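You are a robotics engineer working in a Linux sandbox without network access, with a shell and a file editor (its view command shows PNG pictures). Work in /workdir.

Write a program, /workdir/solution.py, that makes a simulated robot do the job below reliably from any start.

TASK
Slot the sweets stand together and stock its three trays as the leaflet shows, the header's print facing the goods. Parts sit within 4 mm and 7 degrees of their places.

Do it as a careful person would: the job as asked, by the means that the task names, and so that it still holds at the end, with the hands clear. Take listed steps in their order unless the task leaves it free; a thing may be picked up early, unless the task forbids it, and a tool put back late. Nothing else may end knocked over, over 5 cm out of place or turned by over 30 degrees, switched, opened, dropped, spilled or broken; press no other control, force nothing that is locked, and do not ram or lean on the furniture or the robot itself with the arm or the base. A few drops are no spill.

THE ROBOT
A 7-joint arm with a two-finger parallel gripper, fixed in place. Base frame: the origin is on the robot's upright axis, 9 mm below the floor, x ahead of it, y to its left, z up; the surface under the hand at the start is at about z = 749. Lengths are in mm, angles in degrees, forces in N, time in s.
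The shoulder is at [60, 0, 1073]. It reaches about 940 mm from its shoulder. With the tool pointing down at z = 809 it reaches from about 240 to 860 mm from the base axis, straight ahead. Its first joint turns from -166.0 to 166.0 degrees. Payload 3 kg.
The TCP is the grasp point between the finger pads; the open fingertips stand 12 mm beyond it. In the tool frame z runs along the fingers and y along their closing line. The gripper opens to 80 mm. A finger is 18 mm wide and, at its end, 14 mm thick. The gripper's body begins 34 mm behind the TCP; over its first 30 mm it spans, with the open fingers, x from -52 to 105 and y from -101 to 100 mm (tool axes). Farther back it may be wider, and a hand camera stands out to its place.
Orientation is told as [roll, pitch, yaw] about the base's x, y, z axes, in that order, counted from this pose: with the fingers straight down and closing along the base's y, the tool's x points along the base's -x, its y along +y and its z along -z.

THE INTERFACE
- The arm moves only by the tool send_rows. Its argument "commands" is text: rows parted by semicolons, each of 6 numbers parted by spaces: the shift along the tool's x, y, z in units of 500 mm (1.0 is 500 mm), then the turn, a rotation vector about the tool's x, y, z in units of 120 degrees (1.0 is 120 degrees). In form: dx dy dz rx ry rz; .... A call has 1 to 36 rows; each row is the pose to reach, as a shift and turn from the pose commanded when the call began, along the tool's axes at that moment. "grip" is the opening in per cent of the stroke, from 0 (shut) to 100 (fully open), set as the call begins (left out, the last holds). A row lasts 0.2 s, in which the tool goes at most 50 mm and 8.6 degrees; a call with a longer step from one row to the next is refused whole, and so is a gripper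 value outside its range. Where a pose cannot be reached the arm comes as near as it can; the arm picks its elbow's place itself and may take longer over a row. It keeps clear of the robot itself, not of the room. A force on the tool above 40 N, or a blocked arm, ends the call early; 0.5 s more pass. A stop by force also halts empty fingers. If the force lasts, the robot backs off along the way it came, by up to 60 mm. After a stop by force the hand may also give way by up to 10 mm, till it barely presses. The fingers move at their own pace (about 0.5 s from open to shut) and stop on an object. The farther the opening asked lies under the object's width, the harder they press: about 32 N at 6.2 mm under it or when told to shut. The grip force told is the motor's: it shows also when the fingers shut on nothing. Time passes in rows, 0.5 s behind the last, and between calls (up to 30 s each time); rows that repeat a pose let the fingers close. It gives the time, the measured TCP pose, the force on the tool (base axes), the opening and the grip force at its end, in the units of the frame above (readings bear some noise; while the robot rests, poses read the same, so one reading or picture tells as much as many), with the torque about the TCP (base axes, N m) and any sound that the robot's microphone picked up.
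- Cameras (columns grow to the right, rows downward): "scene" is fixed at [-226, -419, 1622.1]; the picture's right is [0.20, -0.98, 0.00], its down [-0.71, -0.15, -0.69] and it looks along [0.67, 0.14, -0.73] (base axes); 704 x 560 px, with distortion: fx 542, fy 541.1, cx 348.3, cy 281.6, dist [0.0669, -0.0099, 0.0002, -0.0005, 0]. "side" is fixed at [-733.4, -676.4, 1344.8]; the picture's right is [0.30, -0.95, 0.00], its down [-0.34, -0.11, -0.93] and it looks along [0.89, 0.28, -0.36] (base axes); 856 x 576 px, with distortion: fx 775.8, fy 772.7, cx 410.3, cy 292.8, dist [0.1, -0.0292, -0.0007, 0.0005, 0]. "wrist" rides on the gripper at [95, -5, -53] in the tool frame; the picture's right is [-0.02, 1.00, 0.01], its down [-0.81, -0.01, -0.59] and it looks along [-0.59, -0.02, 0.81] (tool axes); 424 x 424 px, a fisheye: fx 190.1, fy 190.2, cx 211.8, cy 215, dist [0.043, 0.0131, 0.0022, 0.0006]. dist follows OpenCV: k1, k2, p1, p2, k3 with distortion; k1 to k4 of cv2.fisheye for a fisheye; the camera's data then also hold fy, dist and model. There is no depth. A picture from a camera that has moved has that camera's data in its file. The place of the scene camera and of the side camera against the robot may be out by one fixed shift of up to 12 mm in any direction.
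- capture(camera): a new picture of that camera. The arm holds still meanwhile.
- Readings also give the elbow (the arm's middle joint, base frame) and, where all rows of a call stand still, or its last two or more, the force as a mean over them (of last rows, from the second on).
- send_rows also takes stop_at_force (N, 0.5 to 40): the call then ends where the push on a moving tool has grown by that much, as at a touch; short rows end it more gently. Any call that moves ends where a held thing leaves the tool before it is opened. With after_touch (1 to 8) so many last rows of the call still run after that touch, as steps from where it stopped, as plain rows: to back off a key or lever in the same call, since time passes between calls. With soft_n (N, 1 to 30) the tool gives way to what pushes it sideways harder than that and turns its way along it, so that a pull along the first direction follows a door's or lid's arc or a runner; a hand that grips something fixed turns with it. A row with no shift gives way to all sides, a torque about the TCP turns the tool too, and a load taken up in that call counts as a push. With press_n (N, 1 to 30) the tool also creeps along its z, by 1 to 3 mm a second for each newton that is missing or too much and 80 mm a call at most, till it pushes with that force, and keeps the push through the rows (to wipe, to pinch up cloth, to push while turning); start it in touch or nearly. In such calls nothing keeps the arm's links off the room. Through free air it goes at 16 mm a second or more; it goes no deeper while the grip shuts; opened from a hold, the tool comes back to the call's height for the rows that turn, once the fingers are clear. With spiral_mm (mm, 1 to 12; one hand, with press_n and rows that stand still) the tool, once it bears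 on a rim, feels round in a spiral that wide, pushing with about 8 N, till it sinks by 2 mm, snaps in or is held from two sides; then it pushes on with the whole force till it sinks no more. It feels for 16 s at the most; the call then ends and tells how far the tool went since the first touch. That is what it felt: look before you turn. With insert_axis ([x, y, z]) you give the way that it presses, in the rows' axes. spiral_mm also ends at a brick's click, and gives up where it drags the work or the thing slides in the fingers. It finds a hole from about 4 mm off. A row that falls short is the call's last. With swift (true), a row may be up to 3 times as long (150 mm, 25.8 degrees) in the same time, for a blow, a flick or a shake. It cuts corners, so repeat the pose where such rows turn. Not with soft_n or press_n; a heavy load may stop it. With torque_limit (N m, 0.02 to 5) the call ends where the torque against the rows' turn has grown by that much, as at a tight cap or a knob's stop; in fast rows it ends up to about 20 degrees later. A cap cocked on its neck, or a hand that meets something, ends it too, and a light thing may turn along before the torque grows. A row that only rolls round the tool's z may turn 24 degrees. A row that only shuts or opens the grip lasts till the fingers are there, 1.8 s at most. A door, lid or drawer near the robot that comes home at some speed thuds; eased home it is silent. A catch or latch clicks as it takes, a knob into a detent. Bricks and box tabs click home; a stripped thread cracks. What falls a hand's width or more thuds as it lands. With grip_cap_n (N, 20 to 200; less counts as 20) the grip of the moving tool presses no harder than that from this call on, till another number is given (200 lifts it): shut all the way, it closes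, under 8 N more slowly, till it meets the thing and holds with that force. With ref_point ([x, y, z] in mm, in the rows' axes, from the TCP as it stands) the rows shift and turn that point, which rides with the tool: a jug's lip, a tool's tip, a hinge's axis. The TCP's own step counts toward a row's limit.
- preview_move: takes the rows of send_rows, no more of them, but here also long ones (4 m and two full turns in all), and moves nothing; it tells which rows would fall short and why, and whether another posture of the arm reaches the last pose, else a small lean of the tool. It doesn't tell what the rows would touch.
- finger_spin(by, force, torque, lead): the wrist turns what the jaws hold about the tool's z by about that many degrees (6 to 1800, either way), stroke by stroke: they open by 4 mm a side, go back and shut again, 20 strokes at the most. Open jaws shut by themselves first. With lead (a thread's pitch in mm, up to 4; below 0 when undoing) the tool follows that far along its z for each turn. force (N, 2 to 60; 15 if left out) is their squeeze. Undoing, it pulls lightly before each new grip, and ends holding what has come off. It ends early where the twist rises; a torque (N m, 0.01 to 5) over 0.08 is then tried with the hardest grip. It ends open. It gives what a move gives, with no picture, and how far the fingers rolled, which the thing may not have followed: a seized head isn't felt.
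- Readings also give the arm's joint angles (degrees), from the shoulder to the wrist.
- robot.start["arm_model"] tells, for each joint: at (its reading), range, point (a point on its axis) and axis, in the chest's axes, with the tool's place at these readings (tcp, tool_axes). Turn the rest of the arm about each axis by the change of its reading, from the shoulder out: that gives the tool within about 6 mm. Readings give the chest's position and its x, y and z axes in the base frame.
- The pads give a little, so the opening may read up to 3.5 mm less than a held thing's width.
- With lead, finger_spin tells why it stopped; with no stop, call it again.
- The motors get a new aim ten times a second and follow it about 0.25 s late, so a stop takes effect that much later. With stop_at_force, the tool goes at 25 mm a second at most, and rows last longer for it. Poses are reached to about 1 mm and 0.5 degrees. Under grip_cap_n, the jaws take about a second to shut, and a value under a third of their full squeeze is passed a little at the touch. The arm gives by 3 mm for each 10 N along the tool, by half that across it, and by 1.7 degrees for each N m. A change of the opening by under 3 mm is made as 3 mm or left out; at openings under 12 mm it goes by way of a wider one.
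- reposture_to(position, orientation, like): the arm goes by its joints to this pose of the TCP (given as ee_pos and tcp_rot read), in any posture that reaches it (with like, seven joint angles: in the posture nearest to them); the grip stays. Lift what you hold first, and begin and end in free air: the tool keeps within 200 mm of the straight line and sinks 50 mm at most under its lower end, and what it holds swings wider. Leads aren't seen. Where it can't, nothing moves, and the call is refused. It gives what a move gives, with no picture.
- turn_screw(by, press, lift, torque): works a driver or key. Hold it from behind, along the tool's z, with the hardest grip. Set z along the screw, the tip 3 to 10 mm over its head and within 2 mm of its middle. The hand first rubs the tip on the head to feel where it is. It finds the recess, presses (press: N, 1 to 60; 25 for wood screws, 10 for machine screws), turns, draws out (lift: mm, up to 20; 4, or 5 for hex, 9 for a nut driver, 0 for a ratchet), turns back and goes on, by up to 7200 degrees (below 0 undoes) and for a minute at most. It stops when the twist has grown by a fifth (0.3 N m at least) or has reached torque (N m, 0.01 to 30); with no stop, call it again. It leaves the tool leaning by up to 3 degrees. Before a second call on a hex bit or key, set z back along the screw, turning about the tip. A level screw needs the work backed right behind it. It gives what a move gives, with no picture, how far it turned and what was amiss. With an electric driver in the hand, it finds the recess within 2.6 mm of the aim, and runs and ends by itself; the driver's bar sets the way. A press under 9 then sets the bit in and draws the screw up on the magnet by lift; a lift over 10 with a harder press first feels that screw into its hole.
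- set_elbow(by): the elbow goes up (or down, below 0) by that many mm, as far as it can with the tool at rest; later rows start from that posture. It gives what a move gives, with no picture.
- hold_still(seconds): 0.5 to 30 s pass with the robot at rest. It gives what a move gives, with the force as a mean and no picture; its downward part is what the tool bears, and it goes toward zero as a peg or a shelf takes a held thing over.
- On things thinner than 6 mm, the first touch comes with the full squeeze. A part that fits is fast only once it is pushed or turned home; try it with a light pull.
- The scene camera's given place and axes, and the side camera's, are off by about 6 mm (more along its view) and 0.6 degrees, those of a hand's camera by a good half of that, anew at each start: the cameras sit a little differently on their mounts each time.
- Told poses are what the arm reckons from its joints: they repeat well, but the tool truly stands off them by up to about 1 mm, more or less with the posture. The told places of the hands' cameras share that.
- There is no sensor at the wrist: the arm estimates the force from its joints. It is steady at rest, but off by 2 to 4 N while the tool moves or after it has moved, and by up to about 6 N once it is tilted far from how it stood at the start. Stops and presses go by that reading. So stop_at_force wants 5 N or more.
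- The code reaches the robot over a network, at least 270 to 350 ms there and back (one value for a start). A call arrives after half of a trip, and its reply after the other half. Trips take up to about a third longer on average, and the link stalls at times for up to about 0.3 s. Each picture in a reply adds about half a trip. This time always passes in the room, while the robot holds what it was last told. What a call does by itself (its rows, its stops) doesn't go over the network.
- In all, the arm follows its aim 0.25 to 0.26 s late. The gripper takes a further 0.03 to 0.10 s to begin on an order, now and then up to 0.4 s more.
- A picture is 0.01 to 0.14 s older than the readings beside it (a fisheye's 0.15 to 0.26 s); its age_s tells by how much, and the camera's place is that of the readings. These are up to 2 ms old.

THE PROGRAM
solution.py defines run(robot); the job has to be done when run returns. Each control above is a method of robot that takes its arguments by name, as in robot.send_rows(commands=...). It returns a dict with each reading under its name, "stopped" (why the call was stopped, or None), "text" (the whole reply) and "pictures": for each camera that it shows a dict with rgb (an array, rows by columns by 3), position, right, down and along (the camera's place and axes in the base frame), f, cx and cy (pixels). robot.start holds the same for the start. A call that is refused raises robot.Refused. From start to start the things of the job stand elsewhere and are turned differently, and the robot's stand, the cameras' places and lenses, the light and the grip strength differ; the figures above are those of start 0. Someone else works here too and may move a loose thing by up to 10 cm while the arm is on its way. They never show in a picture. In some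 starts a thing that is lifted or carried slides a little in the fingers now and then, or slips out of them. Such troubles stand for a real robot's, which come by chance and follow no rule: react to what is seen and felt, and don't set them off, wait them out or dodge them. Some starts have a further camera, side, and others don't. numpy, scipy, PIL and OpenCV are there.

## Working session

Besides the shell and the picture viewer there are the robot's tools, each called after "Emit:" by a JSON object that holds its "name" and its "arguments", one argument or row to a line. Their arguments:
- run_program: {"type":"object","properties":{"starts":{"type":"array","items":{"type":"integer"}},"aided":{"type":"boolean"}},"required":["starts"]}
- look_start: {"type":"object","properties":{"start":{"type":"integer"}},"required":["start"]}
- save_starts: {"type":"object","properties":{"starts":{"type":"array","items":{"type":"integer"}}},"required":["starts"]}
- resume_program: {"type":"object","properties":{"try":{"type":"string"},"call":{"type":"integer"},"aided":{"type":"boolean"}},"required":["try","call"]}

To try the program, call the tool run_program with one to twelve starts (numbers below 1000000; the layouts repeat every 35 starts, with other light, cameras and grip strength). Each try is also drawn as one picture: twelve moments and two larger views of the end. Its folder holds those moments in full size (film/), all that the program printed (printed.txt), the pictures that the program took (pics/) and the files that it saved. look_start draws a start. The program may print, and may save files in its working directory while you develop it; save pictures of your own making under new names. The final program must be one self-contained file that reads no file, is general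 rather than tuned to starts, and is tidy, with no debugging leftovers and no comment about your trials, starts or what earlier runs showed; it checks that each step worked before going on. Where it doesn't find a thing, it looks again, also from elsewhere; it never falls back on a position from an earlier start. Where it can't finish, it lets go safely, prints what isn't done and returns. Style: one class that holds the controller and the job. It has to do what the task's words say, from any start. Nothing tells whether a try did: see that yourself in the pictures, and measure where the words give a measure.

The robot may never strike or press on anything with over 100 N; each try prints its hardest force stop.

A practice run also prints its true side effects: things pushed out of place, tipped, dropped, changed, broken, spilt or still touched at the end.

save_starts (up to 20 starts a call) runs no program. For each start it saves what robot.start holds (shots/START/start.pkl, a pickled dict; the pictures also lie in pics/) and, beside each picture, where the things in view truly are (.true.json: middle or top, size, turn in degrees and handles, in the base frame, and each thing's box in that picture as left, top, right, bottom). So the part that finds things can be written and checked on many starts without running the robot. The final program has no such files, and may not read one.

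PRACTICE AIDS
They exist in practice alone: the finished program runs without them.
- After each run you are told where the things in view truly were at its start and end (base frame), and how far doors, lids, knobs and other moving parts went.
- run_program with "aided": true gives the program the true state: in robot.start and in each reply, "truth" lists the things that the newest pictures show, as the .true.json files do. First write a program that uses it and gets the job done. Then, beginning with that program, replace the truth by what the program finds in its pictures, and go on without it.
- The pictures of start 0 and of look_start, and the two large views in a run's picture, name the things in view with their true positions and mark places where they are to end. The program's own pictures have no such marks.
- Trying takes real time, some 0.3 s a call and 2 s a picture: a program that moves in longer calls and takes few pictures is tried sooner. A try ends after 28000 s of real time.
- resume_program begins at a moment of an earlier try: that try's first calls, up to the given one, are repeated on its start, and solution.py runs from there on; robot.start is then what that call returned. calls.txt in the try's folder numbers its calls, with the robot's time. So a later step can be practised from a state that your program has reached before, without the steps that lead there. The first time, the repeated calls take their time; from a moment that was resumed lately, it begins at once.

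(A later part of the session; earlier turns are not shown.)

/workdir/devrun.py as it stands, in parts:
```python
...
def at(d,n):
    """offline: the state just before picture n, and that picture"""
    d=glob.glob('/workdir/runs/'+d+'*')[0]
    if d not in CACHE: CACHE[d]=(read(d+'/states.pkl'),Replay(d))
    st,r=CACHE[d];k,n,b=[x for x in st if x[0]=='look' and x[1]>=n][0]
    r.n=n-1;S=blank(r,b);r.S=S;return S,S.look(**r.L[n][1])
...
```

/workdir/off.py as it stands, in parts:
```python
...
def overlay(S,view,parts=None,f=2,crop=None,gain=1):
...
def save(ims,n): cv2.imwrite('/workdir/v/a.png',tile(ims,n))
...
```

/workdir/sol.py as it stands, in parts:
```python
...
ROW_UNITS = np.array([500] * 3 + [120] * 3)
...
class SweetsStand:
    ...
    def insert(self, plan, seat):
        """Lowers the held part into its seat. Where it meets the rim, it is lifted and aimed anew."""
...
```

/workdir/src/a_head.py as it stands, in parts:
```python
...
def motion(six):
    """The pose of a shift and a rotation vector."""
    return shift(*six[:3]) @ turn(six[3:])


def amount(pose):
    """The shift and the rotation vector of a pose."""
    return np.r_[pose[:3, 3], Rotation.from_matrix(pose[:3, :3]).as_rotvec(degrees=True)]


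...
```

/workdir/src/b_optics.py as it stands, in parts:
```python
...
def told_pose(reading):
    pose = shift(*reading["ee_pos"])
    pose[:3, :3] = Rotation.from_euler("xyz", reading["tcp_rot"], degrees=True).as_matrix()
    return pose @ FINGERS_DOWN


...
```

Emit:
{"name": "run_program", "arguments": {
  "starts": [1,3,4,5],
  "aided": true
}}

```text
start 1: the program ran to its end; ended at 651 s after 332 calls; force stops 0; side effects: none; picture: runs/009_start1/film.png
truly, at the start (base frame, mm): side board middle [712.0, 428.0, 833.0], turned 34.0 degrees; side board middle [739.0, 447.0, 833.0], turned 34.0 degrees; white stand tray middle [400.0, 507.0, 753.0], turned -71.0 degrees; mint gum pack middle [763.0, 104.0, 772.0], turned -37.0 degrees; mint gum pack middle [560.0, -359.0, 772.0], turned 134.0 degrees; lemon drop pack middle [752.0, -6.0, 772.0], turned -13.0 degrees; cherry drop pack middle [575.0, -28.0, 772.0], turned -1.0 degrees; cherry drop pack middle [726.0, -388.0, 772.0], turned 67.0 degrees; black stand tray middle [325.0, 454.0, 753.0], turned -77.0 degrees; hazelnut tube middle [511.0, -171.0, 779.0], turned 53.0 degrees; peanut tube middle [748.0, -292.0, 779.0], turned 61.0 degrees; raisin tube middle [494.0, -77.0, 779.0], turned -138.0 degrees; peanut tube middle [569.0, -81.0, 779.0], turned -7.0 degrees; hazelnut tube middle [658.0, -234.0, 779.0], turned -48.0 degrees; brown stand tray middle [521.0, 505.0, 753.0], turned -92.0 degrees; rose delight pack middle [660.0, -65.0, 779.0], turned -136.0 degrees
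truly, at the end (base frame, mm): side board middle [607.0, 59.0, 832.0], turned -91.0 degrees; side board middle [612.0, 292.0, 832.0], turned -91.0 degrees; white stand tray middle [547.0, 177.0, 782.0], turned -91.0 degrees; mint gum pack middle [763.0, 104.0, 772.0], turned -37.0 degrees; mint gum pack middle [560.0, -359.0, 772.0], turned 134.0 degrees; lemon drop pack middle [752.0, -6.0, 772.0], turned -13.0 degrees; cherry drop pack middle [575.0, -28.0, 772.0], turned -1.0 degrees; cherry drop pack middle [726.0, -388.0, 772.0], turned 67.0 degrees; black stand tray middle [597.0, 176.0, 810.0], turned -91.0 degrees; hazelnut tube middle [511.0, -171.0, 779.0], turned 53.0 degrees; peanut tube middle [748.0, -292.0, 779.0], turned 61.0 degrees; raisin tube middle [494.0, -77.0, 779.0], turned -138.0 degrees; peanut tube middle [569.0, -81.0, 779.0], turned -7.0 degrees; hazelnut tube middle [658.0, -234.0, 779.0], turned -48.0 degrees; brown stand tray middle [646.0, 173.0, 845.0], turned -91.0 degrees; rose delight pack middle [660.0, -65.0, 779.0], turned -136.0 degrees

start 3: the program ran to its end; ended at 233 s after 113 calls; force stops 0; side effects: st side0 is still touched; picture: runs/009_start3/film.png
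truly, at the start (base frame, mm): side board middle [673.0, -102.0, 827.0], turned -36.0 degrees; side board middle [701.0, -122.0, 827.0], turned -36.0 degrees; white stand tray middle [547.0, 31.0, 744.0], turned -117.0 degrees; mint gum pack middle [79.0, -543.0, 763.0], turned 128.0 degrees; mint gum pack middle [21.0, -620.0, 763.0], turned 11.0 degrees; lemon drop pack middle [253.0, -392.0, 763.0], turned 46.0 degrees; cherry drop pack middle [94.0, -446.0, 763.0], turned -38.0 degrees; cherry drop pack middle [97.0, -390.0, 763.0], turned -30.0 degrees; black stand tray middle [411.0, -25.0, 744.0], turned 49.0 degrees; hazelnut tube middle [203.0, -505.0, 771.0], turned 74.0 degrees; peanut tube middle [213.0, -317.0, 771.0], turned 169.0 degrees; raisin tube middle [217.0, -255.0, 771.0], turned -133.0 degrees; peanut tube middle [233.0, -606.0, 771.0], turned -154.0 degrees; hazelnut tube middle [151.0, -283.0, 771.0], turned -60.0 degrees; brown stand tray middle [636.0, -16.0, 744.0], turned -126.0 degrees; rose delight pack middle [141.0, -657.0, 770.0], turned -28.0 degrees
truly, at the end (base frame, mm): side board middle [489.0, -201.0, 850.0], turned 56.0 degrees; side board middle [483.0, -206.0, 826.0], turned 55.0 degrees; white stand tray middle [547.0, 31.0, 744.0], turned -117.0 degrees; mint gum pack middle [79.0, -543.0, 763.0], turned 128.0 degrees; mint gum pack middle [21.0, -620.0, 763.0], turned 11.0 degrees; lemon drop pack middle [253.0, -392.0, 763.0], turned 46.0 degrees; cherry drop pack middle [94.0, -446.0, 763.0], turned -38.0 degrees; cherry drop pack middle [97.0, -390.0, 763.0], turned -30.0 degrees; black stand tray middle [411.0, -25.0, 744.0], turned 49.0 degrees; hazelnut tube middle [203.0, -505.0, 771.0], turned 74.0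 degrees; peanut tube middle [213.0, -317.0, 771.0], turned 169.0 degrees; raisin tube middle [217.0, -255.0, 771.0], turned -133.0 degrees; peanut tube middle [233.0, -606.0, 771.0], turned -154.0 degrees; hazelnut tube middle [151.0, -283.0, 771.0], turned -60.0 degrees; brown stand tray middle [636.0, -16.0, 744.0], turned -126.0 degrees; rose delight pack middle [141.0, -657.0, 770.0], turned -28.0 degrees

start 4: the program ran to its end; ended at 183 s after 72 calls; force stops 0; side effects: st side1 is still touched; picture: runs/009_start4/film.png
truly, at the start (base frame, mm): side board middle [172.0, 747.0, 841.0], turned 39.0 degrees; side board middle [199.0, 769.0, 841.0], turned 39.0 degrees; white stand tray middle [69.0, 642.0, 757.0], turned -42.0 degrees; mint gum pack middle [641.0, 468.0, 776.0], turned -127.0 degrees; mint gum pack middle [369.0, 145.0, 776.0], turned -47.0 degrees; lemon drop pack middle [739.0, 251.0, 776.0], turned 76.0 degrees; cherry drop pack middle [613.0, -27.0, 776.0], turned -87.0 degrees; cherry drop pack middle [568.0, 182.0, 776.0], turned -40.0 degrees; black stand tray middle [47.0, 557.0, 757.0], turned -46.0 degrees; hazelnut tube middle [191.0, 421.0, 784.0], turned -11.0 degrees; peanut tube middle [428.0, 147.0, 784.0], turned 109.0 degrees; raisin tube middle [625.0, 262.0, 784.0], turned -79.0 degrees; peanut tube middle [645.0, 109.0, 784.0], turned -127.0 degrees; hazelnut tube middle [778.0, 152.0, 784.0], turned 139.0 degrees; brown stand tray middle [115.0, 708.0, 757.0], turned -46.0 degrees; rose delight pack middle [485.0, 299.0, 783.0], turned 148.0 degrees
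truly, at the end (base frame, mm): side board middle [414.0, 366.0, 845.0], turned -83.0 degrees; side board middle [408.0, 372.0, 863.0], turned -83.0 degrees; white stand tray middle [69.0, 642.0, 757.0], turned -42.0 degrees; mint gum pack middle [641.0, 468.0, 776.0], turned -127.0 degrees; mint gum pack middle [369.0, 145.0, 776.0], turned -47.0 degrees; lemon drop pack middle [739.0, 251.0, 776.0], turned 76.0 degrees; cherry drop pack middle [613.0, -27.0, 776.0], turned -87.0 degrees; cherry drop pack middle [568.0, 182.0, 776.0], turned -40.0 degrees; black stand tray middle [47.0, 557.0, 757.0], turned -46.0 degrees; hazelnut tube middle [191.0, 421.0, 784.0], turned -11.0 degrees; peanut tube middle [428.0, 147.0, 784.0], turned 109.0 degrees; raisin tube middle [625.0, 262.0, 784.0], turned -79.0 degrees; peanut tube middle [645.0, 109.0, 784.0], turned -127.0 degrees; hazelnut tube middle [778.0, 152.0, 784.0], turned 139.0 degrees; brown stand tray middle [115.0, 708.0, 757.0], turned -46.0 degrees; rose delight pack middle [485.0, 299.0, 783.0], turned 148.0 degrees

start 5: the program ran to its end; ended at 228 s after 94 calls; force stops 0; side effects: none; picture: runs/009_start5/film.png
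truly, at the start (base frame, mm): side board middle [651.0, 311.0, 828.0], turned -18.0 degrees; side board middle [683.0, 301.0, 828.0], turned -18.0 degrees; white stand tray middle [601.0, 341.0, 747.0], turned 72.0 degrees; mint gum pack middle [339.0, 142.0, 765.0], turned -129.0 degrees; mint gum pack middle [325.0, -333.0, 765.0], turned 64.0 degrees; lemon drop pack middle [385.0, -353.0, 765.0], turned -102.0 degrees; cherry drop pack middle [316.0, 59.0, 765.0], turned 17.0 degrees; cherry drop pack middle [246.0, -307.0, 765.0], turned 39.0 degrees; black stand tray middle [393.0, 344.0, 747.0], turned 70.0 degrees; hazelnut tube middle [301.0, -268.0, 773.0], turned 106.0 degrees; peanut tube middle [598.0, -250.0, 773.0], turned -41.0 degrees; raisin tube middle [529.0, -275.0, 773.0], turned -55.0 degrees; peanut tube middle [565.0, -309.0, 773.0], turned -115.0 degrees; hazelnut tube middle [299.0, 4.0, 773.0], turned 113.0 degrees; brown stand tray middle [484.0, 350.0, 747.0], turned 71.0 degrees; rose delight pack middle [243.0, -431.0, 773.0], turned -56.0 degrees
truly, at the end (base frame, mm): side board middle [532.0, 156.0, 828.0], turned 91.0 degrees; side board middle [533.0, -81.0, 834.0], turned 91.0 degrees; white stand tray middle [601.0, 341.0, 747.0], turned 72.0 degrees; mint gum pack middle [339.0, 142.0, 765.0], turned -129.0 degrees; mint gum pack middle [325.0, -333.0, 765.0], turned 64.0 degrees; lemon drop pack middle [385.0, -353.0, 765.0], turned -102.0 degrees; cherry drop pack middle [316.0, 59.0, 765.0], turned 17.0 degrees; cherry drop pack middle [246.0, -307.0, 765.0], turned 39.0 degrees; black stand tray middle [393.0, 344.0, 747.0], turned 70.0 degrees; hazelnut tube middle [301.0, -268.0, 773.0], turned 106.0 degrees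; peanut tube middle [598.0, -250.0, 773.0], turned -41.0 degrees; raisin tube middle [529.0, -275.0, 773.0], turned -55.0 degrees; peanut tube middle [565.0, -309.0, 773.0], turned -115.0 degrees; hazelnut tube middle [299.0, 4.0, 773.0], turned 113.0 degrees; brown stand tray middle [484.0, 350.0, 747.0], turned 71.0 degrees; rose delight pack middle [243.0, -431.0, 773.0], turned -56.0 degrees
```

```bash
cd /workdir; for s in 3 4 5; do echo "--- $s"; cut -c1-230 runs/009_start$s/out.txt | head -60; done; echo; tail -30 runs/009_start1/out.txt | cut -c1-200
```

```text
--- 3
   print -0.4664993 0.0
== surveyed @32 t=94 cpu=29
== side board @32 t=94 cpu=29
   plan side board cost 13.0 open 12/10 rise 0.0 [76.2, 0.0, 170.1, 0.0, 0.0, 0.0] [689.0, -5.0, -165.0, -0.0, 0.0, 59.0]
   fit strays [36] rack q0.94 [-0.4, 0.3, 0.0, 0.0, 0.0, -0.1]
   fit strays [36] brown tray q0.99 [-0.1, 0.1, 0.0, 0.0, 0.0, -0.1]
   fit pick [36] side board q0.98 [-0.8, -0.1, 0.0, 0.0, 0.0, 0.3]
   width 5.7 5.9 38.2
   fit sight_held [42] side board q0.91 [0.1, 0.4, -0.1, 0.0, -0.0, 0.0]
   fit sight_held [42] side board q0.90 [0.4, 0.4, -0.0, 0.0, -0.2, -0.0]
   fit sight [42] base q0.97 [-0.4, 0.1, 0.2, 0.1, 0.0, 0.0]
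   fit sight_held [45] side board q0.92 [0.2, 0.4, -0.1, 0.0, -0.1, -0.0]
   fit sight_held [45] side board q0.92 [0.4, 0.4, -0.1, 0.0, -0.3, -0.0]
   fit sight [45] base q0.99 [0.4, -0.1, -0.0, 0.0, 0.0, -0.0]
   off [-1.9, 0.4, 1.4, -0.0, 0.6, -0.3]
   fit sits [49] base q0.95 [-9.4, -0.3, -0.1, 0.0, 0.0, -0.3]
   fit sits [49] side board q0.40 [0.1, -0.5, -0.0, -0.1, 0.0, 0.3]
   fit sits [49] side board q0.54 [-0.1, -3.7, -0.4, -1.7, -0.2, -1.2]
   fit sits [49] side board q0.57 [0.9, -3.9, -1.5, -1.9, 1.2, -1.4]
SETBACK the side board does not sit right
   fit strays [51, 53, 55] base q0.92 [0.1, 0.4, 0.0, -0.0, -0.0, -0.1]
   fit strays [51, 55, 53] side board q0.41 [-4.4, 1.6, 0.0, -0.0, 0.0, -1.1]
   fit strays [51, 55, 53] rose pack q0.93 [0.1, 0.2, 0.0, 0.0, 0.0, -0.6]
   fit strays [55, 53, 51] white tray q0.91 [-0.2, 0.2, 0.0, 0.0, 0.0, -0.0]
   fit strays [51, 53, 55] raisin tube q0.96 [-0.5, -0.5, 0.0, 0.0, 0.0, 0.0]
   fit strays [55, 53, 51] black tray q0.96 [-0.1, 0.4, 0.0, 0.0, 0.0, -0.0]
   fit strays [55, 53, 51] brown tray q0.97 [-0.2, -0.0, 0.0, 0.0, 0.0, 0.0]
GONE [('side board', [499.0, -186.0])] 55
FOUND True []
== side board @55 t=146 cpu=30
   plan side board cost 11.7 open 18/10 rise 0.0 [26.7, 0.0, 91.0, 0.0, -26.0, 0.0] [634.0, -7.0, -244.0, 23.0, -13.0, 61.0]
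   fit strays [59] rack q0.95 [0.5, -0.2, 0.0, 0.0, 0.0, 0.0]
   fit strays [59] brown tray q0.98 [0.5, 0.4, 0.0, 0.0, 0.0, -0.1]
   fit pick [59] side board q0.97 [-0.3, 0.2, 0.0, 0.0, 0.0, -0.2]
   width 5.9 5.9 38.3
   fit sight_held [65] side board q0.92 [0.0, 0.4, 0.0, 0.0, 0.0, -0.0]
   fit sight_held [65] side board q0.92 [-0.4, 0.4, 0.5, 0.0, -0.0, -0.0]
   fit sight [65] base q0.89 [-0.3, 4.7, -0.1, -0.1, 0.0, 0.0]
  !67 [-0.4, -0.9, 1.6] ['stopped in row 5: F']
   fit sight_held [69] side board q0.93 [0.0, 0.4, 0.0, 0.0, 0.0, -0.0]
   fit sight_held [69] side board q0.91 [-0.1, 0.4, 0.4, 0.0, -0.2, -0.0]
   fit sight [69] base q0.68 [-0.6, -0.4, 0.4, 0.1, -0.0, 0.4]
  !70 [0.8, -1.7, 2.2] ['stopped in row 3: F']
   off [-1.6, 0.0, 21.6, -0.1, 0.2, -0.4]
   fit sight_held [72] side board q0.92 [0.0, 0.4, 0.0, 0.0, 0.0, -0.0]
   fit sight_held [72] side board q0.92 [-0.4, 0.5, 0.5, 0.0, -0.0, -0.0]
   fit sight [72] base q0.75 [-0.9, 0.2, 0.5, 0.1, -0.0, 0.1]
  !73 [0.8, -1.0, 1.9] ['stopped in row 5: F']
   off [0.9, -0.2, 21.5, -0.0, -0.2, -0.1]
   fit sight_held [75] side board q0.93 [-0.0, 0.4, 0.0, 0.0, 0.0, -0.0]
   fit sight_held [75] side board q0.91 [-0.5, 0.4, 0.5, 0.0, 0.0, -0.0]
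   fit sight [75] base q0.76 [-0.2, -0.2, 0.3, 0.1, -0.0, 0.6]
  !76 [0.8, -1.5, 1.9] ['stopped in row 5: F']
   off [0.1, -0.2, 21.6, 0.0, 0.2, 0.2]
   fit sight_held [78] side board q0.94 [-0.0, 0.4, 0.0, 0.0, 0.0, -0.0]
   fit sight_held [78] side board q0.95 [-0.4, 0.4, 0.5, 0.0, -0.0, -0.0]
   fit sight [78] base q0.60 [0.8, 4.2, -0.4, -0.1, 0.0, -0.1]
  !79 [0.0, -0.7, 1.8] ['stopped in row 7: F']
   off [-1.4, 0.0, 20.2, 0.2, -0.3, -0.0]
   fit sight_held [81] side board q0.93 [0.0, 0.4, -0.0, 0.0, -0.0, -0.0]
--- 4
   print -0.5754766 0.04778701
== surveyed @31 t=88 cpu=28
== side board @31 t=88 cpu=28
   plan side board cost 15.0 open 6/10 rise 0.0 [26.9, 0.0, 91.6, 0.0, -26.0, 0.0] [773.0, 83.0, -230.0, 19.0, -18.0, 46.0]
   fit strays [35] rack q0.95 [-0.0, -0.8, 0.0, 0.0, 0.0, 0.0]
   fit strays [35] white tray q0.98 [-0.8, 0.2, 0.0, 0.0, 0.0, 0.1]
   fit strays [35] brown tray q0.94 [-0.4, -0.5, 0.0, 0.0, 0.0, 0.1]
   fit pick [35] side board q0.94 [0.9, 0.0, 0.0, 0.0, 0.0, -0.0]
   width 6.0 6.0 35.2
   fit sight_held [41] side board q0.93 [-0.1, -0.1, -0.0, -0.0, 0.0, -0.0]
   fit sight_held [41] side board q0.92 [-1.0, -0.2, -0.7, -0.0, 1.0, -0.0]
   fit sight [41] base q0.98 [-0.0, -0.0, 0.2, 0.0, -0.0, -0.0]
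   fit sight_held [44] side board q0.90 [-0.2, -0.1, 0.0, 0.0, 0.0, -0.0]
   fit sight_held [44] side board q0.90 [-0.9, -0.1, -0.5, 0.0, 0.8, -0.0]
   fit sight [44] base q0.98 [-0.6, -0.2, 0.1, 0.0, -0.0, -0.0]
  !45 [-1.4, -1.4, 0.9] ['stopped in row 6: F']
   off [0.1, 0.6, 13.2, 0.0, 0.1, -0.1]
   fit sight_held [47] side board q0.93 [-0.2, -0.1, 0.0, 0.0, 0.1, 0.0]
   fit sight_held [47] side board q0.93 [-0.7, -0.1, -0.2, 0.0, 0.5, -0.0]
   fit sight [47] base q0.98 [-0.2, 0.0, 0.1, -0.0, -0.0, 0.0]
  !48 [0.1, -2.4, -4.3] ['stopped in row 8: F']
   off [0.3, -0.2, 8.3, 0.1, 0.3, -0.1]
   off [0.3, -0.2, 8.3, 0.1, 0.3, -0.1]
   off [0.3, -0.2, 8.3, 0.1, 0.3, -0.1]
   fit sits [52] base q0.97 [-2.4, -0.1, 0.0, 0.0, -0.0, -0.5]
   fit sits [52] side board q0.29 [-0.0, -0.6, -0.0, 0.1, 0.0, 0.1]
   fit sits [52] side board q0.48 [-0.9, -5.4, -1.8, -3.0, 0.7, -2.2]
   fit sits [52] side board q0.31 [-1.8, -2.5, -0.4, -1.1, -0.4, -0.8]
SETBACK the side board does not sit right
   fit strays [59, 57, 55] base q0.91 [0.4, 0.1, 0.0, 0.0, -0.0, -0.0]
   fit strays [57, 59, 55] side board q0.47 [0.8, -0.3, 0.0, -0.0, -0.0, -1.2]
   fit strays [55, 57, 59] rose pack q0.97 [-0.1, -0.1, 0.0, 0.0, 0.0, 0.3]
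   fit strays [57, 55, 59] pistachio pack q0.96 [-0.1, -0.1, 0.0, 0.0, 0.0, 0.1]
   fit strays [55, 59, 57] rose pack q0.94 [-0.0, -0.2, 0.0, 0.0, 0.0, -0.2]
   fit strays [55, 57, 59] cherry pack q0.95 [-0.1, 0.1, 0.0, 0.0, 0.0, 0.3]
   fit strays [55, 59, 57] mint pack q0.86 [-0.1, -0.2, 0.0, 0.0, 0.0, 0.3]
   fit strays [55, 57, 59] raisin tube q0.96 [-0.2, -0.0, 0.0, 0.0, 0.0, -0.0]
   fit strays [57, 55, 59] mint pack q0.92 [0.0, 0.1, 0.0, 0.0, 0.0, 0.5]
   fit strays [57, 55, 59] peanut tube q0.91 [-0.3, -0.5, 0.0, 0.0, 0.0, -0.0]
GONE [('side board', [412.0, 365.0])] 59
FOUND True []
== side board @59 t=151 cpu=30
   plan side board cost 16.4 open 12/10 rise 0.0 [26.9, 0.0, 91.6, 0.0, -26.0, 0.0] [800.0, 81.0, -230.0, 19.0, -17.0, 48.0]
   fit strays [63] rack q0.88 [-0.1, -0.6, 0.0, 0.0, 0.0, 0.1]
   fit strays [63] brown tray q0.97 [0.2, -0.2, 0.0, 0.0, 0.0, 0.0]
   fit pick [63] side board q0.90 [-0.2, 0.0, 0.0, 0.0, 0.0, -0.0]
   width 5.7 6.0 35.1
   fit sight_held [69] side board q0.96 [-0.0, 0.1, 0.0, 0.1, 0.0, -0.1]
   fit sight_held [69] side board q0.96 [0.1, 0.1, 0.2, 0.1, -0.1, -0.1]
   fit sight [69] base q0.59 [-0.1, 0.4, -0.2, -0.1, 0.0, -0.3]
  !71 [-3.9, -1.3, 0.2] ['stopped in row 5: F']
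  !72 [-1.4, 0.5, -1.2] ['stopped in row 3: F']
SETBACK something is in the place of the side board
FAILED ne 8, in run
    S.build();S.mark('DONE')
    ~~~~~~~^^
  File "/workdir/sol.py", line 1242, in build
    self.add_part(self.open_steps()[0])
    ~~~~~~~~~~~~~^^^^^^^^^^^^^^^^^^^^^^
  File "/workdir/devrun.py", line 66, in add_part
--- 5
   print -0.6538022 0.0
== surveyed @32 t=92 cpu=28
== side board @32 t=92 cpu=28
   plan side board cost 12.9 open 12/10 rise 0.0 [74.3, 0.0, 165.9, 0.0, 0.0, 0.0] [723.0, 32.0, -166.0, -0.0, 0.0, 40.0]
   fit strays [36] rack q0.94 [-0.1, 1.1, 0.0, 0.0, 0.0, 0.1]
   fit strays [36] white tray q0.86 [0.6, -0.5, 0.0, 0.0, 0.0, -0.0]
   fit pick [36] side board q0.95 [-0.1, -0.1, 0.0, 0.0, 0.0, -0.0]
   width 5.9 5.8 26.6
   fit sight_held [42] side board q0.89 [0.5, 0.2, -0.1, -0.0, -0.1, -0.1]
   fit sight_held [42] side board q0.89 [0.8, 0.2, -0.2, -0.0, 0.0, -0.1]
   fit sight [42] base q0.99 [0.1, 0.0, 0.1, 0.1, 0.0, 0.0]
   fit sight_held [45] side board q0.91 [0.5, 0.0, -0.1, -0.1, -0.1, -0.1]
   fit sight_held [45] side board q0.91 [0.8, 0.0, -0.3, -0.1, 0.1, -0.1]
   fit sight [45] base q0.97 [0.1, 0.7, -0.2, -0.1, 0.0, 0.0]
  !46 [-0.3, -1.1, -0.7] ['stopped in row 6: F']
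   off [0.0, -0.1, 12.9, 0.2, 0.0, 0.2]
   fit sight_held [48] side board q0.87 [0.5, 0.1, -0.1, -0.0, -0.1, -0.0]
   fit sight_held [48] side board q0.90 [1.9, 0.1, -0.6, -0.0, -0.6, -0.0]
   fit sight [48] base q0.99 [0.3, -0.3, 0.1, 0.1, 0.0, -0.0]
  !49 [-1.3, -0.9, -0.2] ['stopped in row 6: F']
   off [-0.3, 0.8, 13.7, 0.1, 0.0, -0.4]
   fit sight_held [51] side board q0.85 [0.6, 0.1, -0.2, -0.0, -0.1, -0.1]
   fit sight_held [51] side board q0.87 [1.7, 0.1, -0.4, -0.0, -0.5, -0.1]
   fit sight [51] base q0.99 [-0.2, -0.2, 0.0, 0.0, 0.0, -0.0]
   off [-0.2, 0.3, 0.7, 0.1, 0.3, -0.1]
   fit sits [55] base q0.96 [-0.6, -0.3, 0.1, 0.1, 0.0, -0.1]
   fit sits [55] side board q0.82 [-0.1, -1.0, 0.0, 0.5, -0.0, -0.5]
   fit sits [55] side board q0.79 [-0.2, -0.2, 0.1, 0.9, -1.1, -0.2]
   fit sits [55] side board q0.63 [-0.4, -1.4, 0.4, -0.1, -1.1, -0.8]
== side board @55 t=136 cpu=29
   plan side board cost 15.4 open 18/10 rise 0.0 [74.3, 0.0, 165.9, 0.0, 0.0, 0.0] [745.0, 30.0, -166.0, -0.0, 0.0, 42.0]
   fit strays [59] rack q0.95 [0.1, -0.2, 0.0, 0.0, 0.0, 0.2]
   fit strays [59] white tray q0.84 [-0.5, -0.0, 0.0, 0.0, 0.0, 0.0]
   fit pick [59] side board q0.92 [0.5, -0.2, 0.0, 0.0, 0.0, 0.2]
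   width 5.6 5.8 26.4
   fit sight_held [65] side board q0.85 [0.4, 0.2, -0.1, -0.0, -0.1, -0.0]
   fit sight_held [65] side board q0.85 [0.8, 0.1, -0.2, -0.0, -0.1, -0.0]
   fit sight [65] base q0.96 [0.2, 0.4, -0.2, -0.0, -0.0, 0.0]
   fit sight_held [68] side board q0.87 [0.4, -0.0, -0.1, -0.1, -0.1, -0.1]
   fit sight_held [68] side board q0.87 [0.9, -0.0, -0.3, -0.1, -0.3, -0.1]
   fit sight [68] base q0.79 [-0.1, -0.1, -0.1, -0.0, -0.0, 0.0]
  !69 [-1.1, -0.7, -0.8] ['stopped in row 10: F']
   off [-1.2, -0.7, 4.7, -0.1, 0.4, 0.5]
   off [-1.2, -0.7, 4.7, -0.1, 0.4, 0.5]
   off [-1.2, -0.7, 4.7, -0.1, 0.4, 0.5]
   fit sits [73] base q0.77 [-8.4, 0.0, 0.0, 0.0, 0.0, 0.5]
   fit sits [73] side board q0.86 [0.2, -0.4, 0.0, -0.2, 0.1, 0.3]
   fit sits [73] side board q0.82 [-1.1, -0.5, -1.8, -0.2, 1.2, 0.3]
   fit sits [73] side board q0.79 [0.6, -0.5, -2.4, -0.2, 1.7, 0.2]
== white tray @73 t=173 cpu=30
SETBACK cannot get hold of the white tray
   fit strays [80, 78, 76] base q0.75 [-1.0, 0.0, 0.0, 0.0, 0.0, 0.0]
   fit strays [78, 76, 80] pistachio pack q0.92 [0.0, 0.1, 0.0, 0.0, 0.0, -0.2]
   fit strays [76, 78, 80] pistachio pack q0.92 [0.0, -0.0, 0.0, 0.0, 0.0, 0.1]
   fit strays [78, 80, 76] hazelnut tube q0.92 [0.1, -0.0, 0.0, 0.0, 0.0, -0.0]
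   fit strays [76, 78, 80] hazelnut tube q0.94 [0.1, 0.3, 0.0, 0.0, 0.0, 0.0]
   fit strays [78, 76, 80] rose pack q0.88 [-0.0, -0.1, 0.0, 0.0, 0.0, 0.0]
   fit strays [78, 80, 76] cherry pack q0.93 [0.1, -0.2, 0.0, 0.0, 0.0, 0.6]
   fit strays [76, 78, 80] raisin tube q0.89 [-0.1, -0.0, 0.0, 0.0, 0.0, -0.0]
   fit strays [76, 78, 80] peanut tube q0.79 [0.0, 0.3, 0.0, 0.0, 0.0, -0.0]

  !325 [-0.4, 0.5, 0.1] ['stopped in row 7: F']
   off [1.6, 0.1, 13.7, -0.2, -0.1, 0.2]
   fit sight_held [327] brown tray q0.88 [0.0, 0.1, 0.0, 0.9, 0.0, -0.1]
   fit sight_held [327] brown tray q0.88 [0.0, 0.2, -0.0, 1.0, 0.0, -0.1]
   fit sight [327] base q0.89 [0.2, 0.3, 0.2, -0.0, -0.0, -0.0]
  !328 [-1.2, 1.1, 1.5] ['stopped in row 10: F']
   off [-0.6, 0.9, 6.7, 0.9, 0.0, -0.1]
   off [-0.6, 0.9, 6.7, 0.9, 0.0, -0.1]
   off [-0.6, 0.9, 6.7, 0.9, 0.0, -0.1]
   fit sits [332] base q0.81 [-0.3, 0.1, -0.6, -0.0, 0.2, 0.1]
   fit sits [332] brown tray q0.47 [-1.1, -0.8, 0.0, 0.9, -0.1, -0.8]
   fit sits [332] brown tray q0.89 [0.7, -1.2, -0.2, -2.7, 0.2, 0.2]
   fit sits [332] brown tray q0.44 [0.1, 0.9, -3.2, 1.3, -0.1, 0.7]
SETBACK the brown tray does not sit right
FAILED le "solution.py", line 8, in run
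    S.build();S.mark('DONE')
    ~~~~~~~^^
  File "/workdir/sol.py", line 1242, in build
    self.add_part(self.open_steps()[0])
    ~~~~~~~~~~~~~^^^^^^^^^^^^^^^^^^^^^^
  File "/workdir/devrun.py", line 66, in add_part
    s.mark(step[0][0]);super().add_part(step)
                       ~~~~~~~~~~~~~~~~^^^^^^
  File "/workdir/sol.py", line 1226, in add_part
    self.insert(plan, seat)
    ~~~~~~~~~~~^^^^^^^^^^^^
  File "/workdir/sol.py", line 1116, in insert
    raise Setback(f"the {part.name} does not sit right")
sol.Setback: the brown tray does not sit right
```

View /workdir/runs/009_start3/film.png

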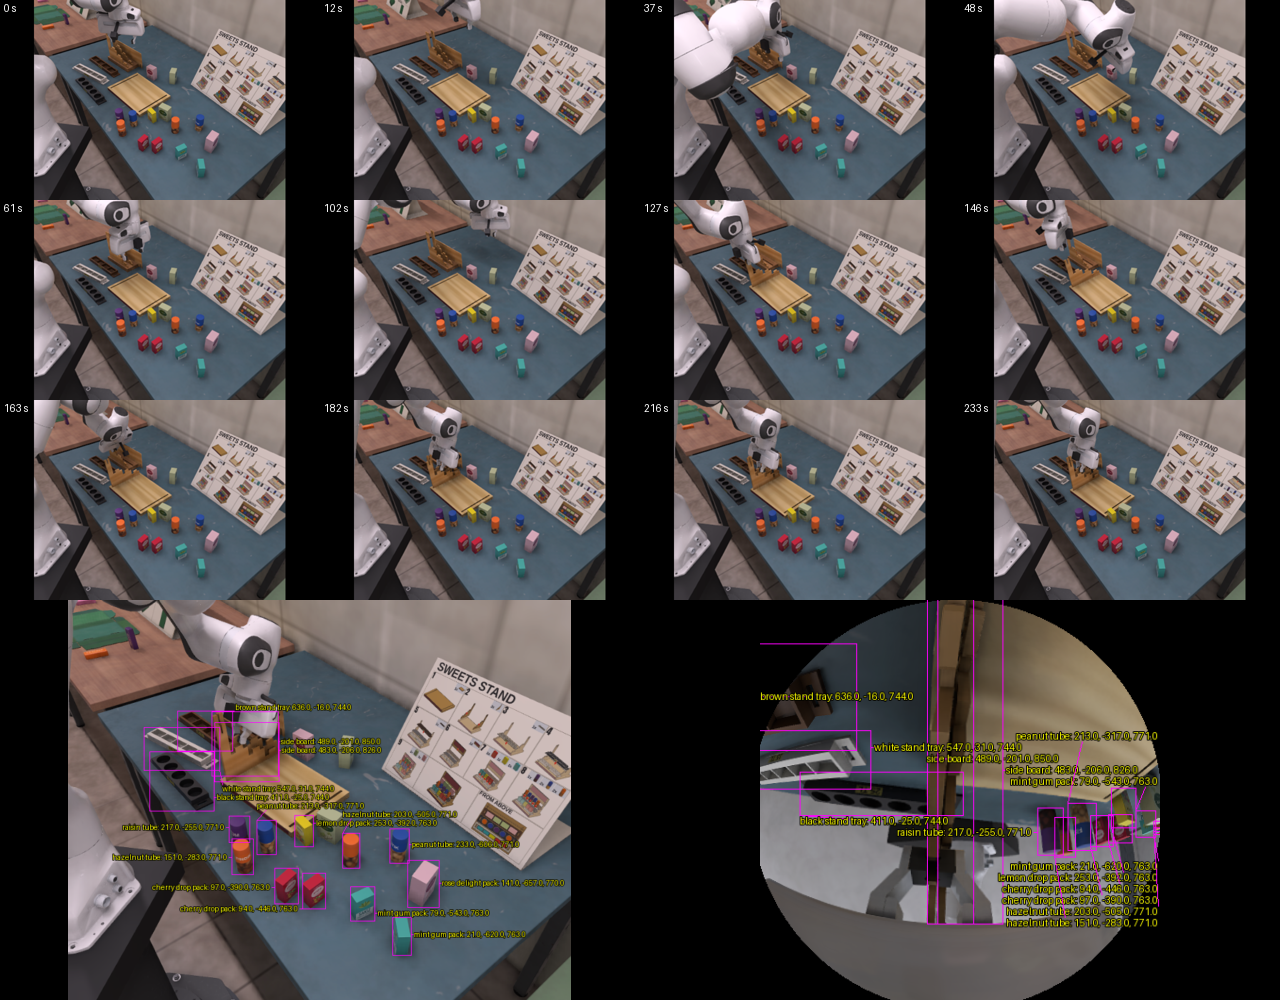

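```bash
cd /workdir; cat > t9.py <<'E'
from off import *
ims=[]
for d,ns in [('009_start3',(42,45,49)),('009_start4',(44,47,52))]:
  for n in ns:
    S,v=at(d,n);ims.append(overlay(S,v,f=2,crop=(62,20,362,380)))
save(ims,3)
E
python t9.py; grep -v "fit s[it][gr]" runs/009_start1/out.txt | cut -c1-150 | head -120
```

```text
   print -0.7171945 0.0
== surveyed @31 t=94 cpu=29
   draw [-33. -22.   0.   0.   0. -16.] 24.427172137745558 inf
   plan side board cost 19.0 open 6/6 rise 0.0 [73.0, 0.0, 163.0, 0.0, 0.0, 0.0] [783.0, 39.0, -163.0, -0.0, 0.0, 86.0]
   fit pick [35] side board q0.95 [-0.2, 0.8, 0.0, 0.0, 0.0, 0.3]
   width 5.8 5.7 30.1
== side board @40 t=120 cpu=30
   plan side board cost 13.8 open 6/10 rise 0.0 [73.0, 0.0, 163.0, 0.0, 0.0, 0.0] [765.0, 39.0, -163.0, -0.0, 0.0, 69.0]
   fit pick [43] side board q0.94 [-0.7, 1.4, 0.0, 0.0, 0.0, 0.1]
   width 5.8 5.7 30.0
   off [0.4, -0.1, 3.0, -0.1, 0.2, -0.3]
   fit sits [56] base q0.86 [-6.0, 0.1, 0.0, 0.0, 0.0, -0.4]
   fit sits [56] side board q0.60 [-0.1, -1.4, -0.0, 0.5, -0.1, -0.7]
   fit sits [56] side board q0.42 [-0.4, -4.4, 0.3, -2.7, -0.4, -1.8]
   fit sits [56] side board q0.46 [-1.8, -4.2, 0.7, -2.8, -0.4, -1.9]
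== side board @56 t=150 cpu=30
   plan side board cost 16.9 open 6/10 rise 0.0 [25.6, 0.0, 87.2, 0.0, -26.0, 0.0] [781.0, 35.0, -238.0, 25.0, -8.0, 73.0]
   fit pick [60] side board q0.97 [0.6, -0.2, 0.0, 0.0, 0.0, 0.1]
   width 5.4 5.7 29.9
  !70 [-0.3, -0.1, -4.9] ['stopped in row 9: F']
   off [0.8, -0.4, 6.3, 0.1, 0.0, 0.1]
   off [0.8, -0.4, 6.3, 0.1, 0.0, 0.1]
   off [0.8, -0.4, 6.3, 0.1, 0.0, 0.1]
   fit sits [74] base q0.92 [-2.4, 0.2, 0.0, 0.0, -0.0, 0.5]
   fit sits [74] side board q0.91 [0.3, 0.4, 0.0, -0.1, 0.1, 0.4]
   fit sits [74] side board q0.94 [-0.6, 0.4, -2.2, -0.1, 1.6, 0.4]
   fit sits [74] side board q0.90 [0.5, 0.4, -4.0, -0.1, 1.0, 0.4]
== white tray @74 t=190 cpu=31
   plan white tray cost 4.0 open 18/10 rise 0.0 [0.0, 0.0, 15.0, 0.0, 0.0, 90.0] [610.0, 56.0, -315.0, -0.0, 0.0, 53.0]
   fit pick [78] white tray q0.87 [-0.0, 0.0, 0.0, 0.0, 0.0, 0.0]
   fit pick [80] white tray q0.89 [0.0, -0.0, 0.0, 0.0, 0.0, -0.0]
   width 45.4 45.5 30.3
   SLID
  !89 [-0.4, -0.5, -2.4] ['stopped in row 6: F']
   off [0.5, 0.0, 15.7, 0.1, 0.2, 0.2]
   SLID
  !92 [-0.8, 1.4, 0.5] ['stopped in row 10: F']
   off [-0.4, -0.3, 9.1, -0.2, 0.0, -0.1]
   off [-0.4, -0.3, 9.1, -0.2, 0.0, -0.1]
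   off [-0.4, -0.3, 9.1, -0.2, 0.0, -0.1]
   fit sits [96] base q0.85 [0.1, -0.5, -0.9, -0.0, 0.1, 0.1]
   fit sits [96] white tray q0.86 [-0.7, 0.2, 0.1, -0.3, -0.2, -0.0]
   fit sits [96] white tray q0.56 [0.8, 0.8, -5.1, -1.9, -5.8, 0.5]
   fit sits [96] white tray q0.33 [-0.9, 0.2, 1.4, -0.2, 4.9, -0.1]
== black tray @96 t=234 cpu=32
   plan black tray cost 4.0 open 18/10 rise 0.0 [0.0, 0.0, 15.0, 0.0, 0.0, 90.0] [525.0, 60.0, -315.0, -0.0, 0.0, 43.0]
   fit pick [99] black tray q0.96 [0.0, 0.0, 0.0, 0.0, 0.0, -0.0]
   fit pick [101] black tray q0.93 [0.0, -0.0, 0.0, 0.0, 0.0, -0.0]
   width 45.4 45.5 29.9
  !110 [-0.6, 0.0, -0.8] ['stopped in row 7: F']
   off [0.6, 1.2, 11.5, 0.3, -0.2, -0.4]
  !113 [-1.1, 0.0, -1.0] ['stopped in row 6: F']
   off [-0.4, -0.1, 14.0, -0.3, -0.1, 0.3]
  !116 [-1.6, -0.8, 0.5] ['stopped in row 8: F']
   off [-0.3, 0.5, 12.8, 0.1, 0.2, 0.0]
  !119 [-4.1, 0.0, 0.2] ['stopped in row 5: F']
   off [0.6, 0.3, 13.0, -0.0, 0.2, -0.1]
  !122 [-2.3, 0.9, -1.3] ['stopped in row 6: F']
   off [-0.5, -0.0, 12.2, -0.1, -0.3, -0.1]
  !125 [-1.5, 0.8, -2.4] ['stopped in row 5: F']
   off [0.7, -0.3, 13.5, -0.2, 0.0, -0.0]
  !128 [-1.3, 2.4, -1.3] ['stopped in row 6: F']
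   off [0.3, 0.2, 12.8, -0.1, 0.0, -0.2]
  !131 [-0.6, 1.2, -1.7] ['stopped in row 6: F']
   off [-0.8, 0.4, 12.0, 0.2, -0.1, -0.1]
  !134 [-3.0, 0.1, -0.1] ['stopped in row 6: F']
   off [0.9, -0.8, 12.9, -0.1, 0.0, 0.3]
  !137 [-3.0, 0.9, 0.1] ['stopped in row 6: F']
   off [1.2, 0.9, 13.1, 0.2, -0.1, -0.1]
  !140 [-0.7, -0.3, -1.9] ['stopped in row 7: F']
   off [-1.1, 1.2, 11.7, 0.1, 0.0, 0.2]
  !143 [-1.6, 0.4, 0.2] ['stopped in row 7: F']
   off [0.9, -2.2, 13.7, -0.3, 0.0, -0.3]
   off [1.2, 1.5, 0.2, 0.8, -0.2, 0.2]
   fit sits [149] base q0.86 [1.7, -0.2, -0.2, 0.0, 0.0, 0.4]
   fit sits [149] black tray q0.93 [1.0, 1.2, 0.1, -0.1, -0.0, 0.2]
   fit sits [149] black tray q0.97 [1.0, 0.9, -6.3, -0.2, -0.1, 0.2]
   fit sits [149] black tray q0.29 [-1.2, -0.3, 1.0, 1.0, -0.0, -0.0]
== brown tray @149 t=318 cpu=35
   plan brown tray cost 3.8 open 18/10 rise 0.0 [0.0, 0.0, 15.0, 0.0, 0.0, -90.0] [684.0, 48.0, -315.0, -0.0, 0.0, 41.0]
   fit pick [152] brown tray q0.92 [-0.0, 0.0, 0.0, 0.0, 0.0, -0.0]
   fit pick [154] brown tray q0.92 [-0.0, -0.0, 0.0, 0.0, 0.0, 0.0]
   width 45.4 45.5 29.7
  !163 [-0.8, 1.2, -0.8] ['stopped in row 6: F']
   off [1.0, 0.2, 13.6, -0.3, 0.0, -0.1]
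  !166 [-1.5, 0.2, -1.4] ['stopped in row 6: F']
   off [-0.1, -0.5, 13.3, -0.2, 0.0, 0.1]
  !169 [-1.8, -0.5, 0.8] ['stopped in row 6: F']
   off [-0.1, 0.3, 13.3, -0.1, 0.0, 0.2]
  !172 [-0.8, 1.5, 0.6] ['stopped in row 6: F']
   off [0.6, 0.5, 13.3, -0.1, -0.2, -0.2]
  !175 [-0.2, 0.5, -0.8] ['stopped in row 6: F']
   off [-0.4, 0.8, 12.9, -0.1, -0.1, -0.2]
   SLID
  !178 [-1.4, 1.3, -1.6] ['stopped in row 6: F']
   off [0.4, -1.4, 12.9, -0.0, 0.1, 0.0]
  !181 [-0.7, 0.6, -0.1] ['stopped in row 10: F']
   off [-0.1, 1.6, 6.5, 1.1, 0.1, -0.1]
   off [-0.1, 1.6, 6.5, 1.1, 0.1, -0.1]
   off [-0.1, 1.6, 6.5, 1.1, 0.1, -0.1]
   fit sits [185] base q0.81 [-0.6, 0.0, -0.8, 0.1, 0.2, 0.1]
   fit sits [185] brown tray q0.48 [-1.4, -1.2, 0.0, 0.9, -0.2, -0.9]
   fit sits [185] brown tray q0.88 [0.1, -1.5, -0.5, -2.8, 0.0, -0.0]
   fit sits [185] brown tray q0.49 [1.6, 1.0, -3.9, 0.8, -5.3, -0.2]
SETBACK the brown tray does not sit right
FOUND True []
== brown tray @191 t=396 cpu=38
   plan brown tray cost 4.4 open 18/10 rise 0.0 [0.0, 0.0, 15.0, 0.0, 0.0, -90.0] [609.0, 17.0, -223.0, 3.0, -1.0, 72.0]
   fit pick [195] brown tray q0.89 [0.0, -0.0, -0.0, -0.0, 0.0, 0.0]
   width 45.1 45.5 30.3
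  !204 [-2.3, 1.1, -0.5] ['stopped in row 6: F']
   off [0.6, -0.1, 13.8, -0.4, -0.1, -0.1]
  !207 [-0.8, 2.2, 1.4] ['stopped in row 7: F']
   off [0.2, 0.8, 13.6, -0.2, -0.2, -0.2]
  !210 [-0.9, -0.5, 0.4] ['stopped in row 6: F']
   off [-0.0, -0.5, 13.8, 0.1, -0.2, 0.2]
  !213 [-0.8, 1.7, -0.3] ['stopped in row 8: F']
   off [0.3, 1.0, 11.7, 0.1, 0.3, -0.1]
  !216 [-0.8, -0.5, -0.2] ['stopped in row 6: F']
   off [0.6, 0.6, 13.4, -0.2, -0.1, -0.1]
```

View /workdir/v/a.png

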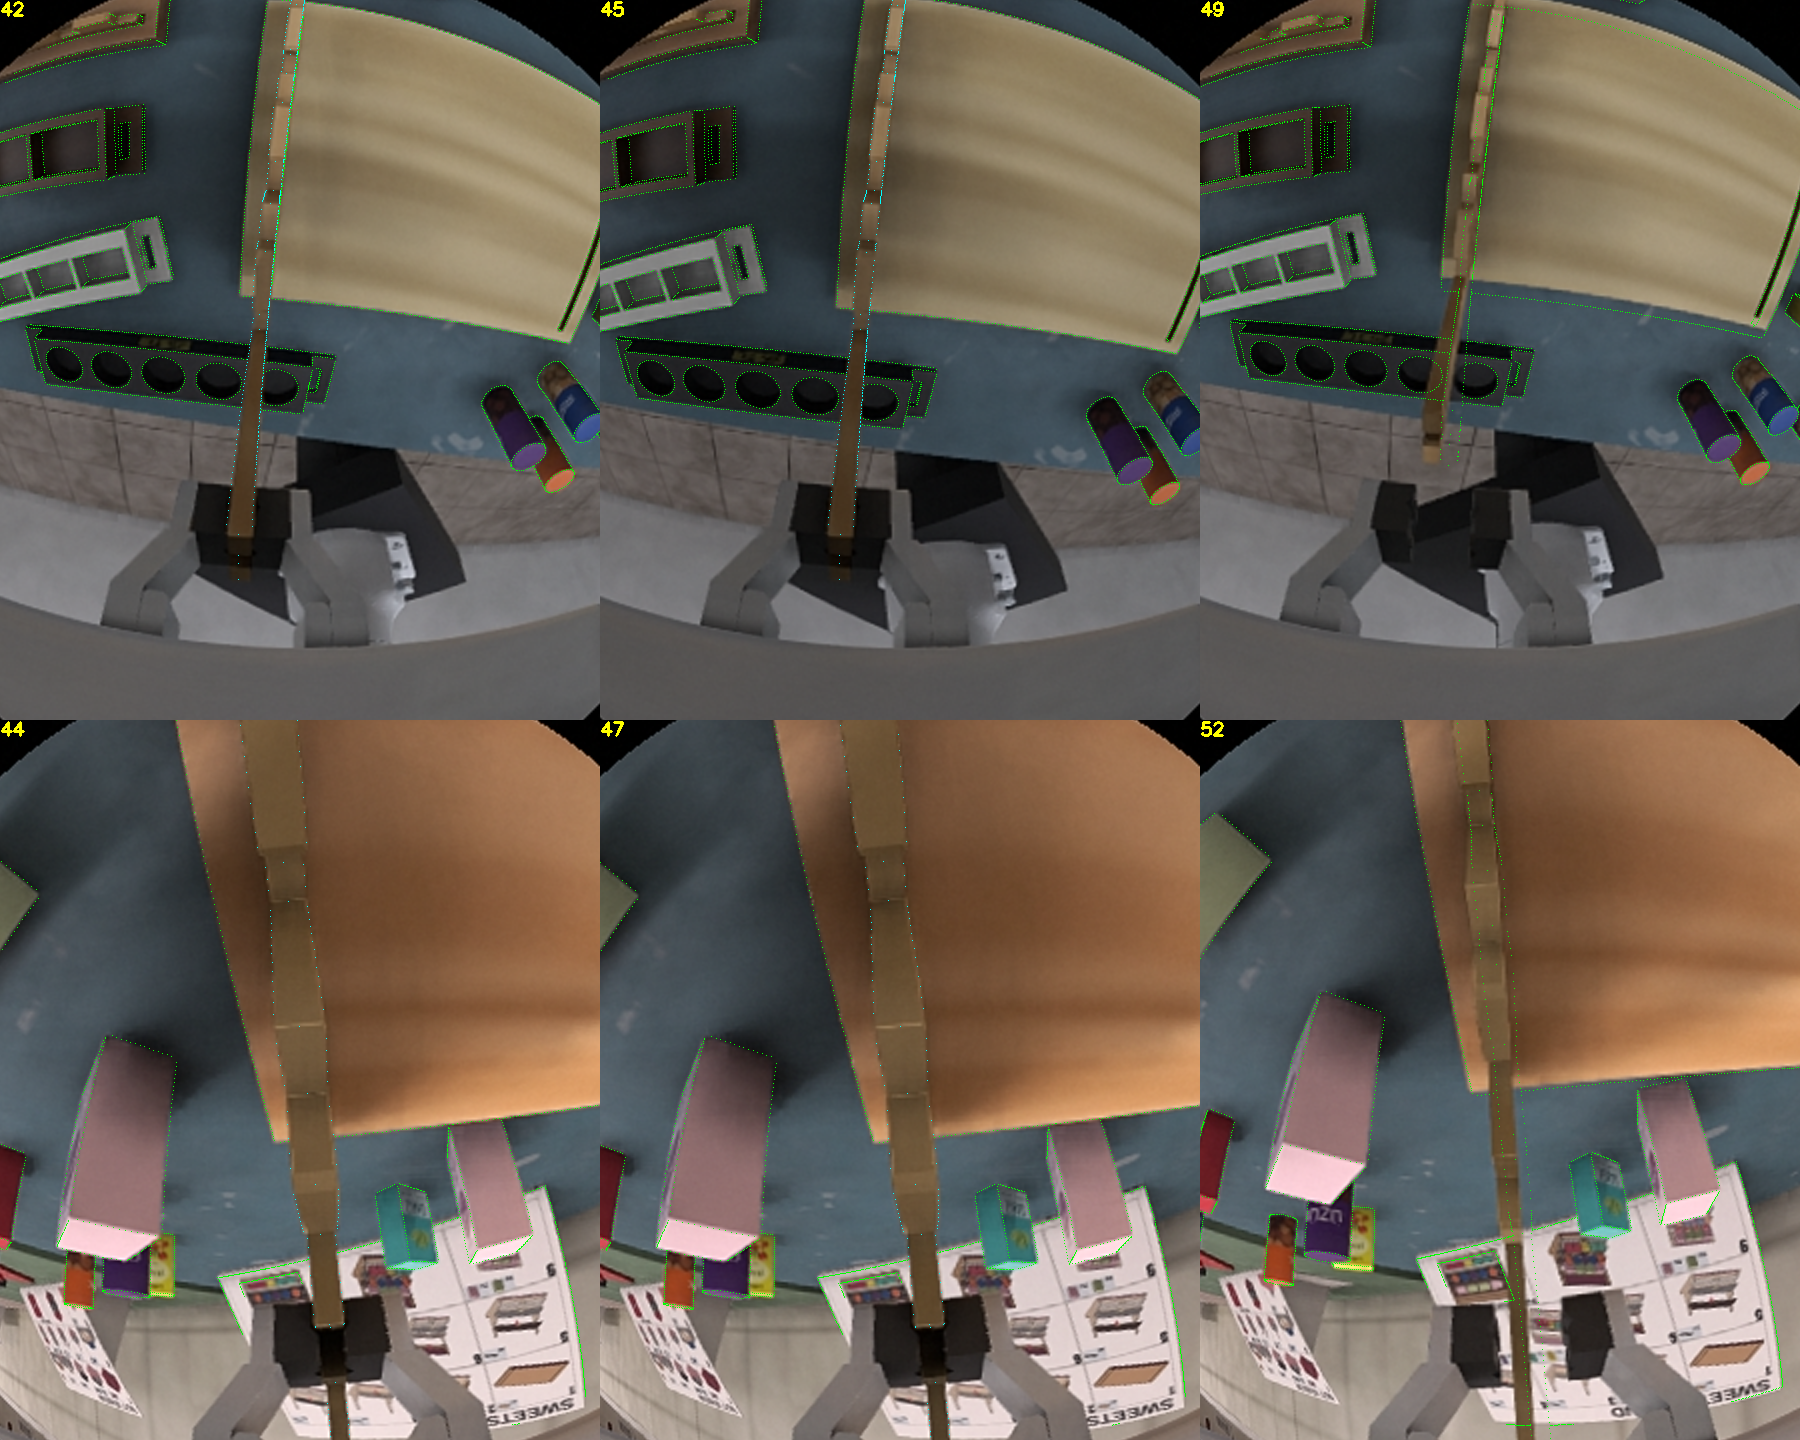

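```bash
cd /workdir; cp solution.py stub_full.py; cat > solution.py <<'E'
import sys; sys.path.insert(0,'/workdir')
from devrun import *
def run(robot):
    sys.stdout=open('out.txt','w',buffering=1)
    aim=told_pose(robot.start);L=[]
    def go(d,n=1,extra=1,tag='',**k):
        nonlocal aim
        rows=[np.array(d,float)*(i+1)/n for i in range(n)];rows+=rows[-1:]*extra
        r=robot.send_rows(commands='; '.join(' '.join('%.6f'%v for v in x/ROW_UNITS) for x in rows),**k)
        aim=aim@motion(np.array(d,float));e=amount(inv(aim)@told_pose(r));L.append((tag,e,r['joint angles'],r['t']))
        print(tag,e.round(2).tolist(),r['t'],r['ft_force'],r['stopped'] or '')
    go([-100,0,30,0,0,0],4,tag='start')
    for i in range(8): go([0,0,2,0,0,0],tag='down2')
    for i in range(4): go([0,0,0,0,0,0],tag='zero')
    for i in range(8): go([0,0,.2,0,0,0],tag='down.2')
    for i in range(8): go([0,.3,0,0,0,0],tag='side.3')
    for i in range(6): go([0,0,4,0,0,0],2,tag='force',stop_at_force=15)
    for i in range(4): go([0,0,4,0,0,0],2,extra=12,tag='long')
    for i in range(4):
        go([0,0,-20,0,0,0],2,tag='up20');go([0,0,20,0,0,0],10,tag='down20')
E
```

```text
(no output)
```

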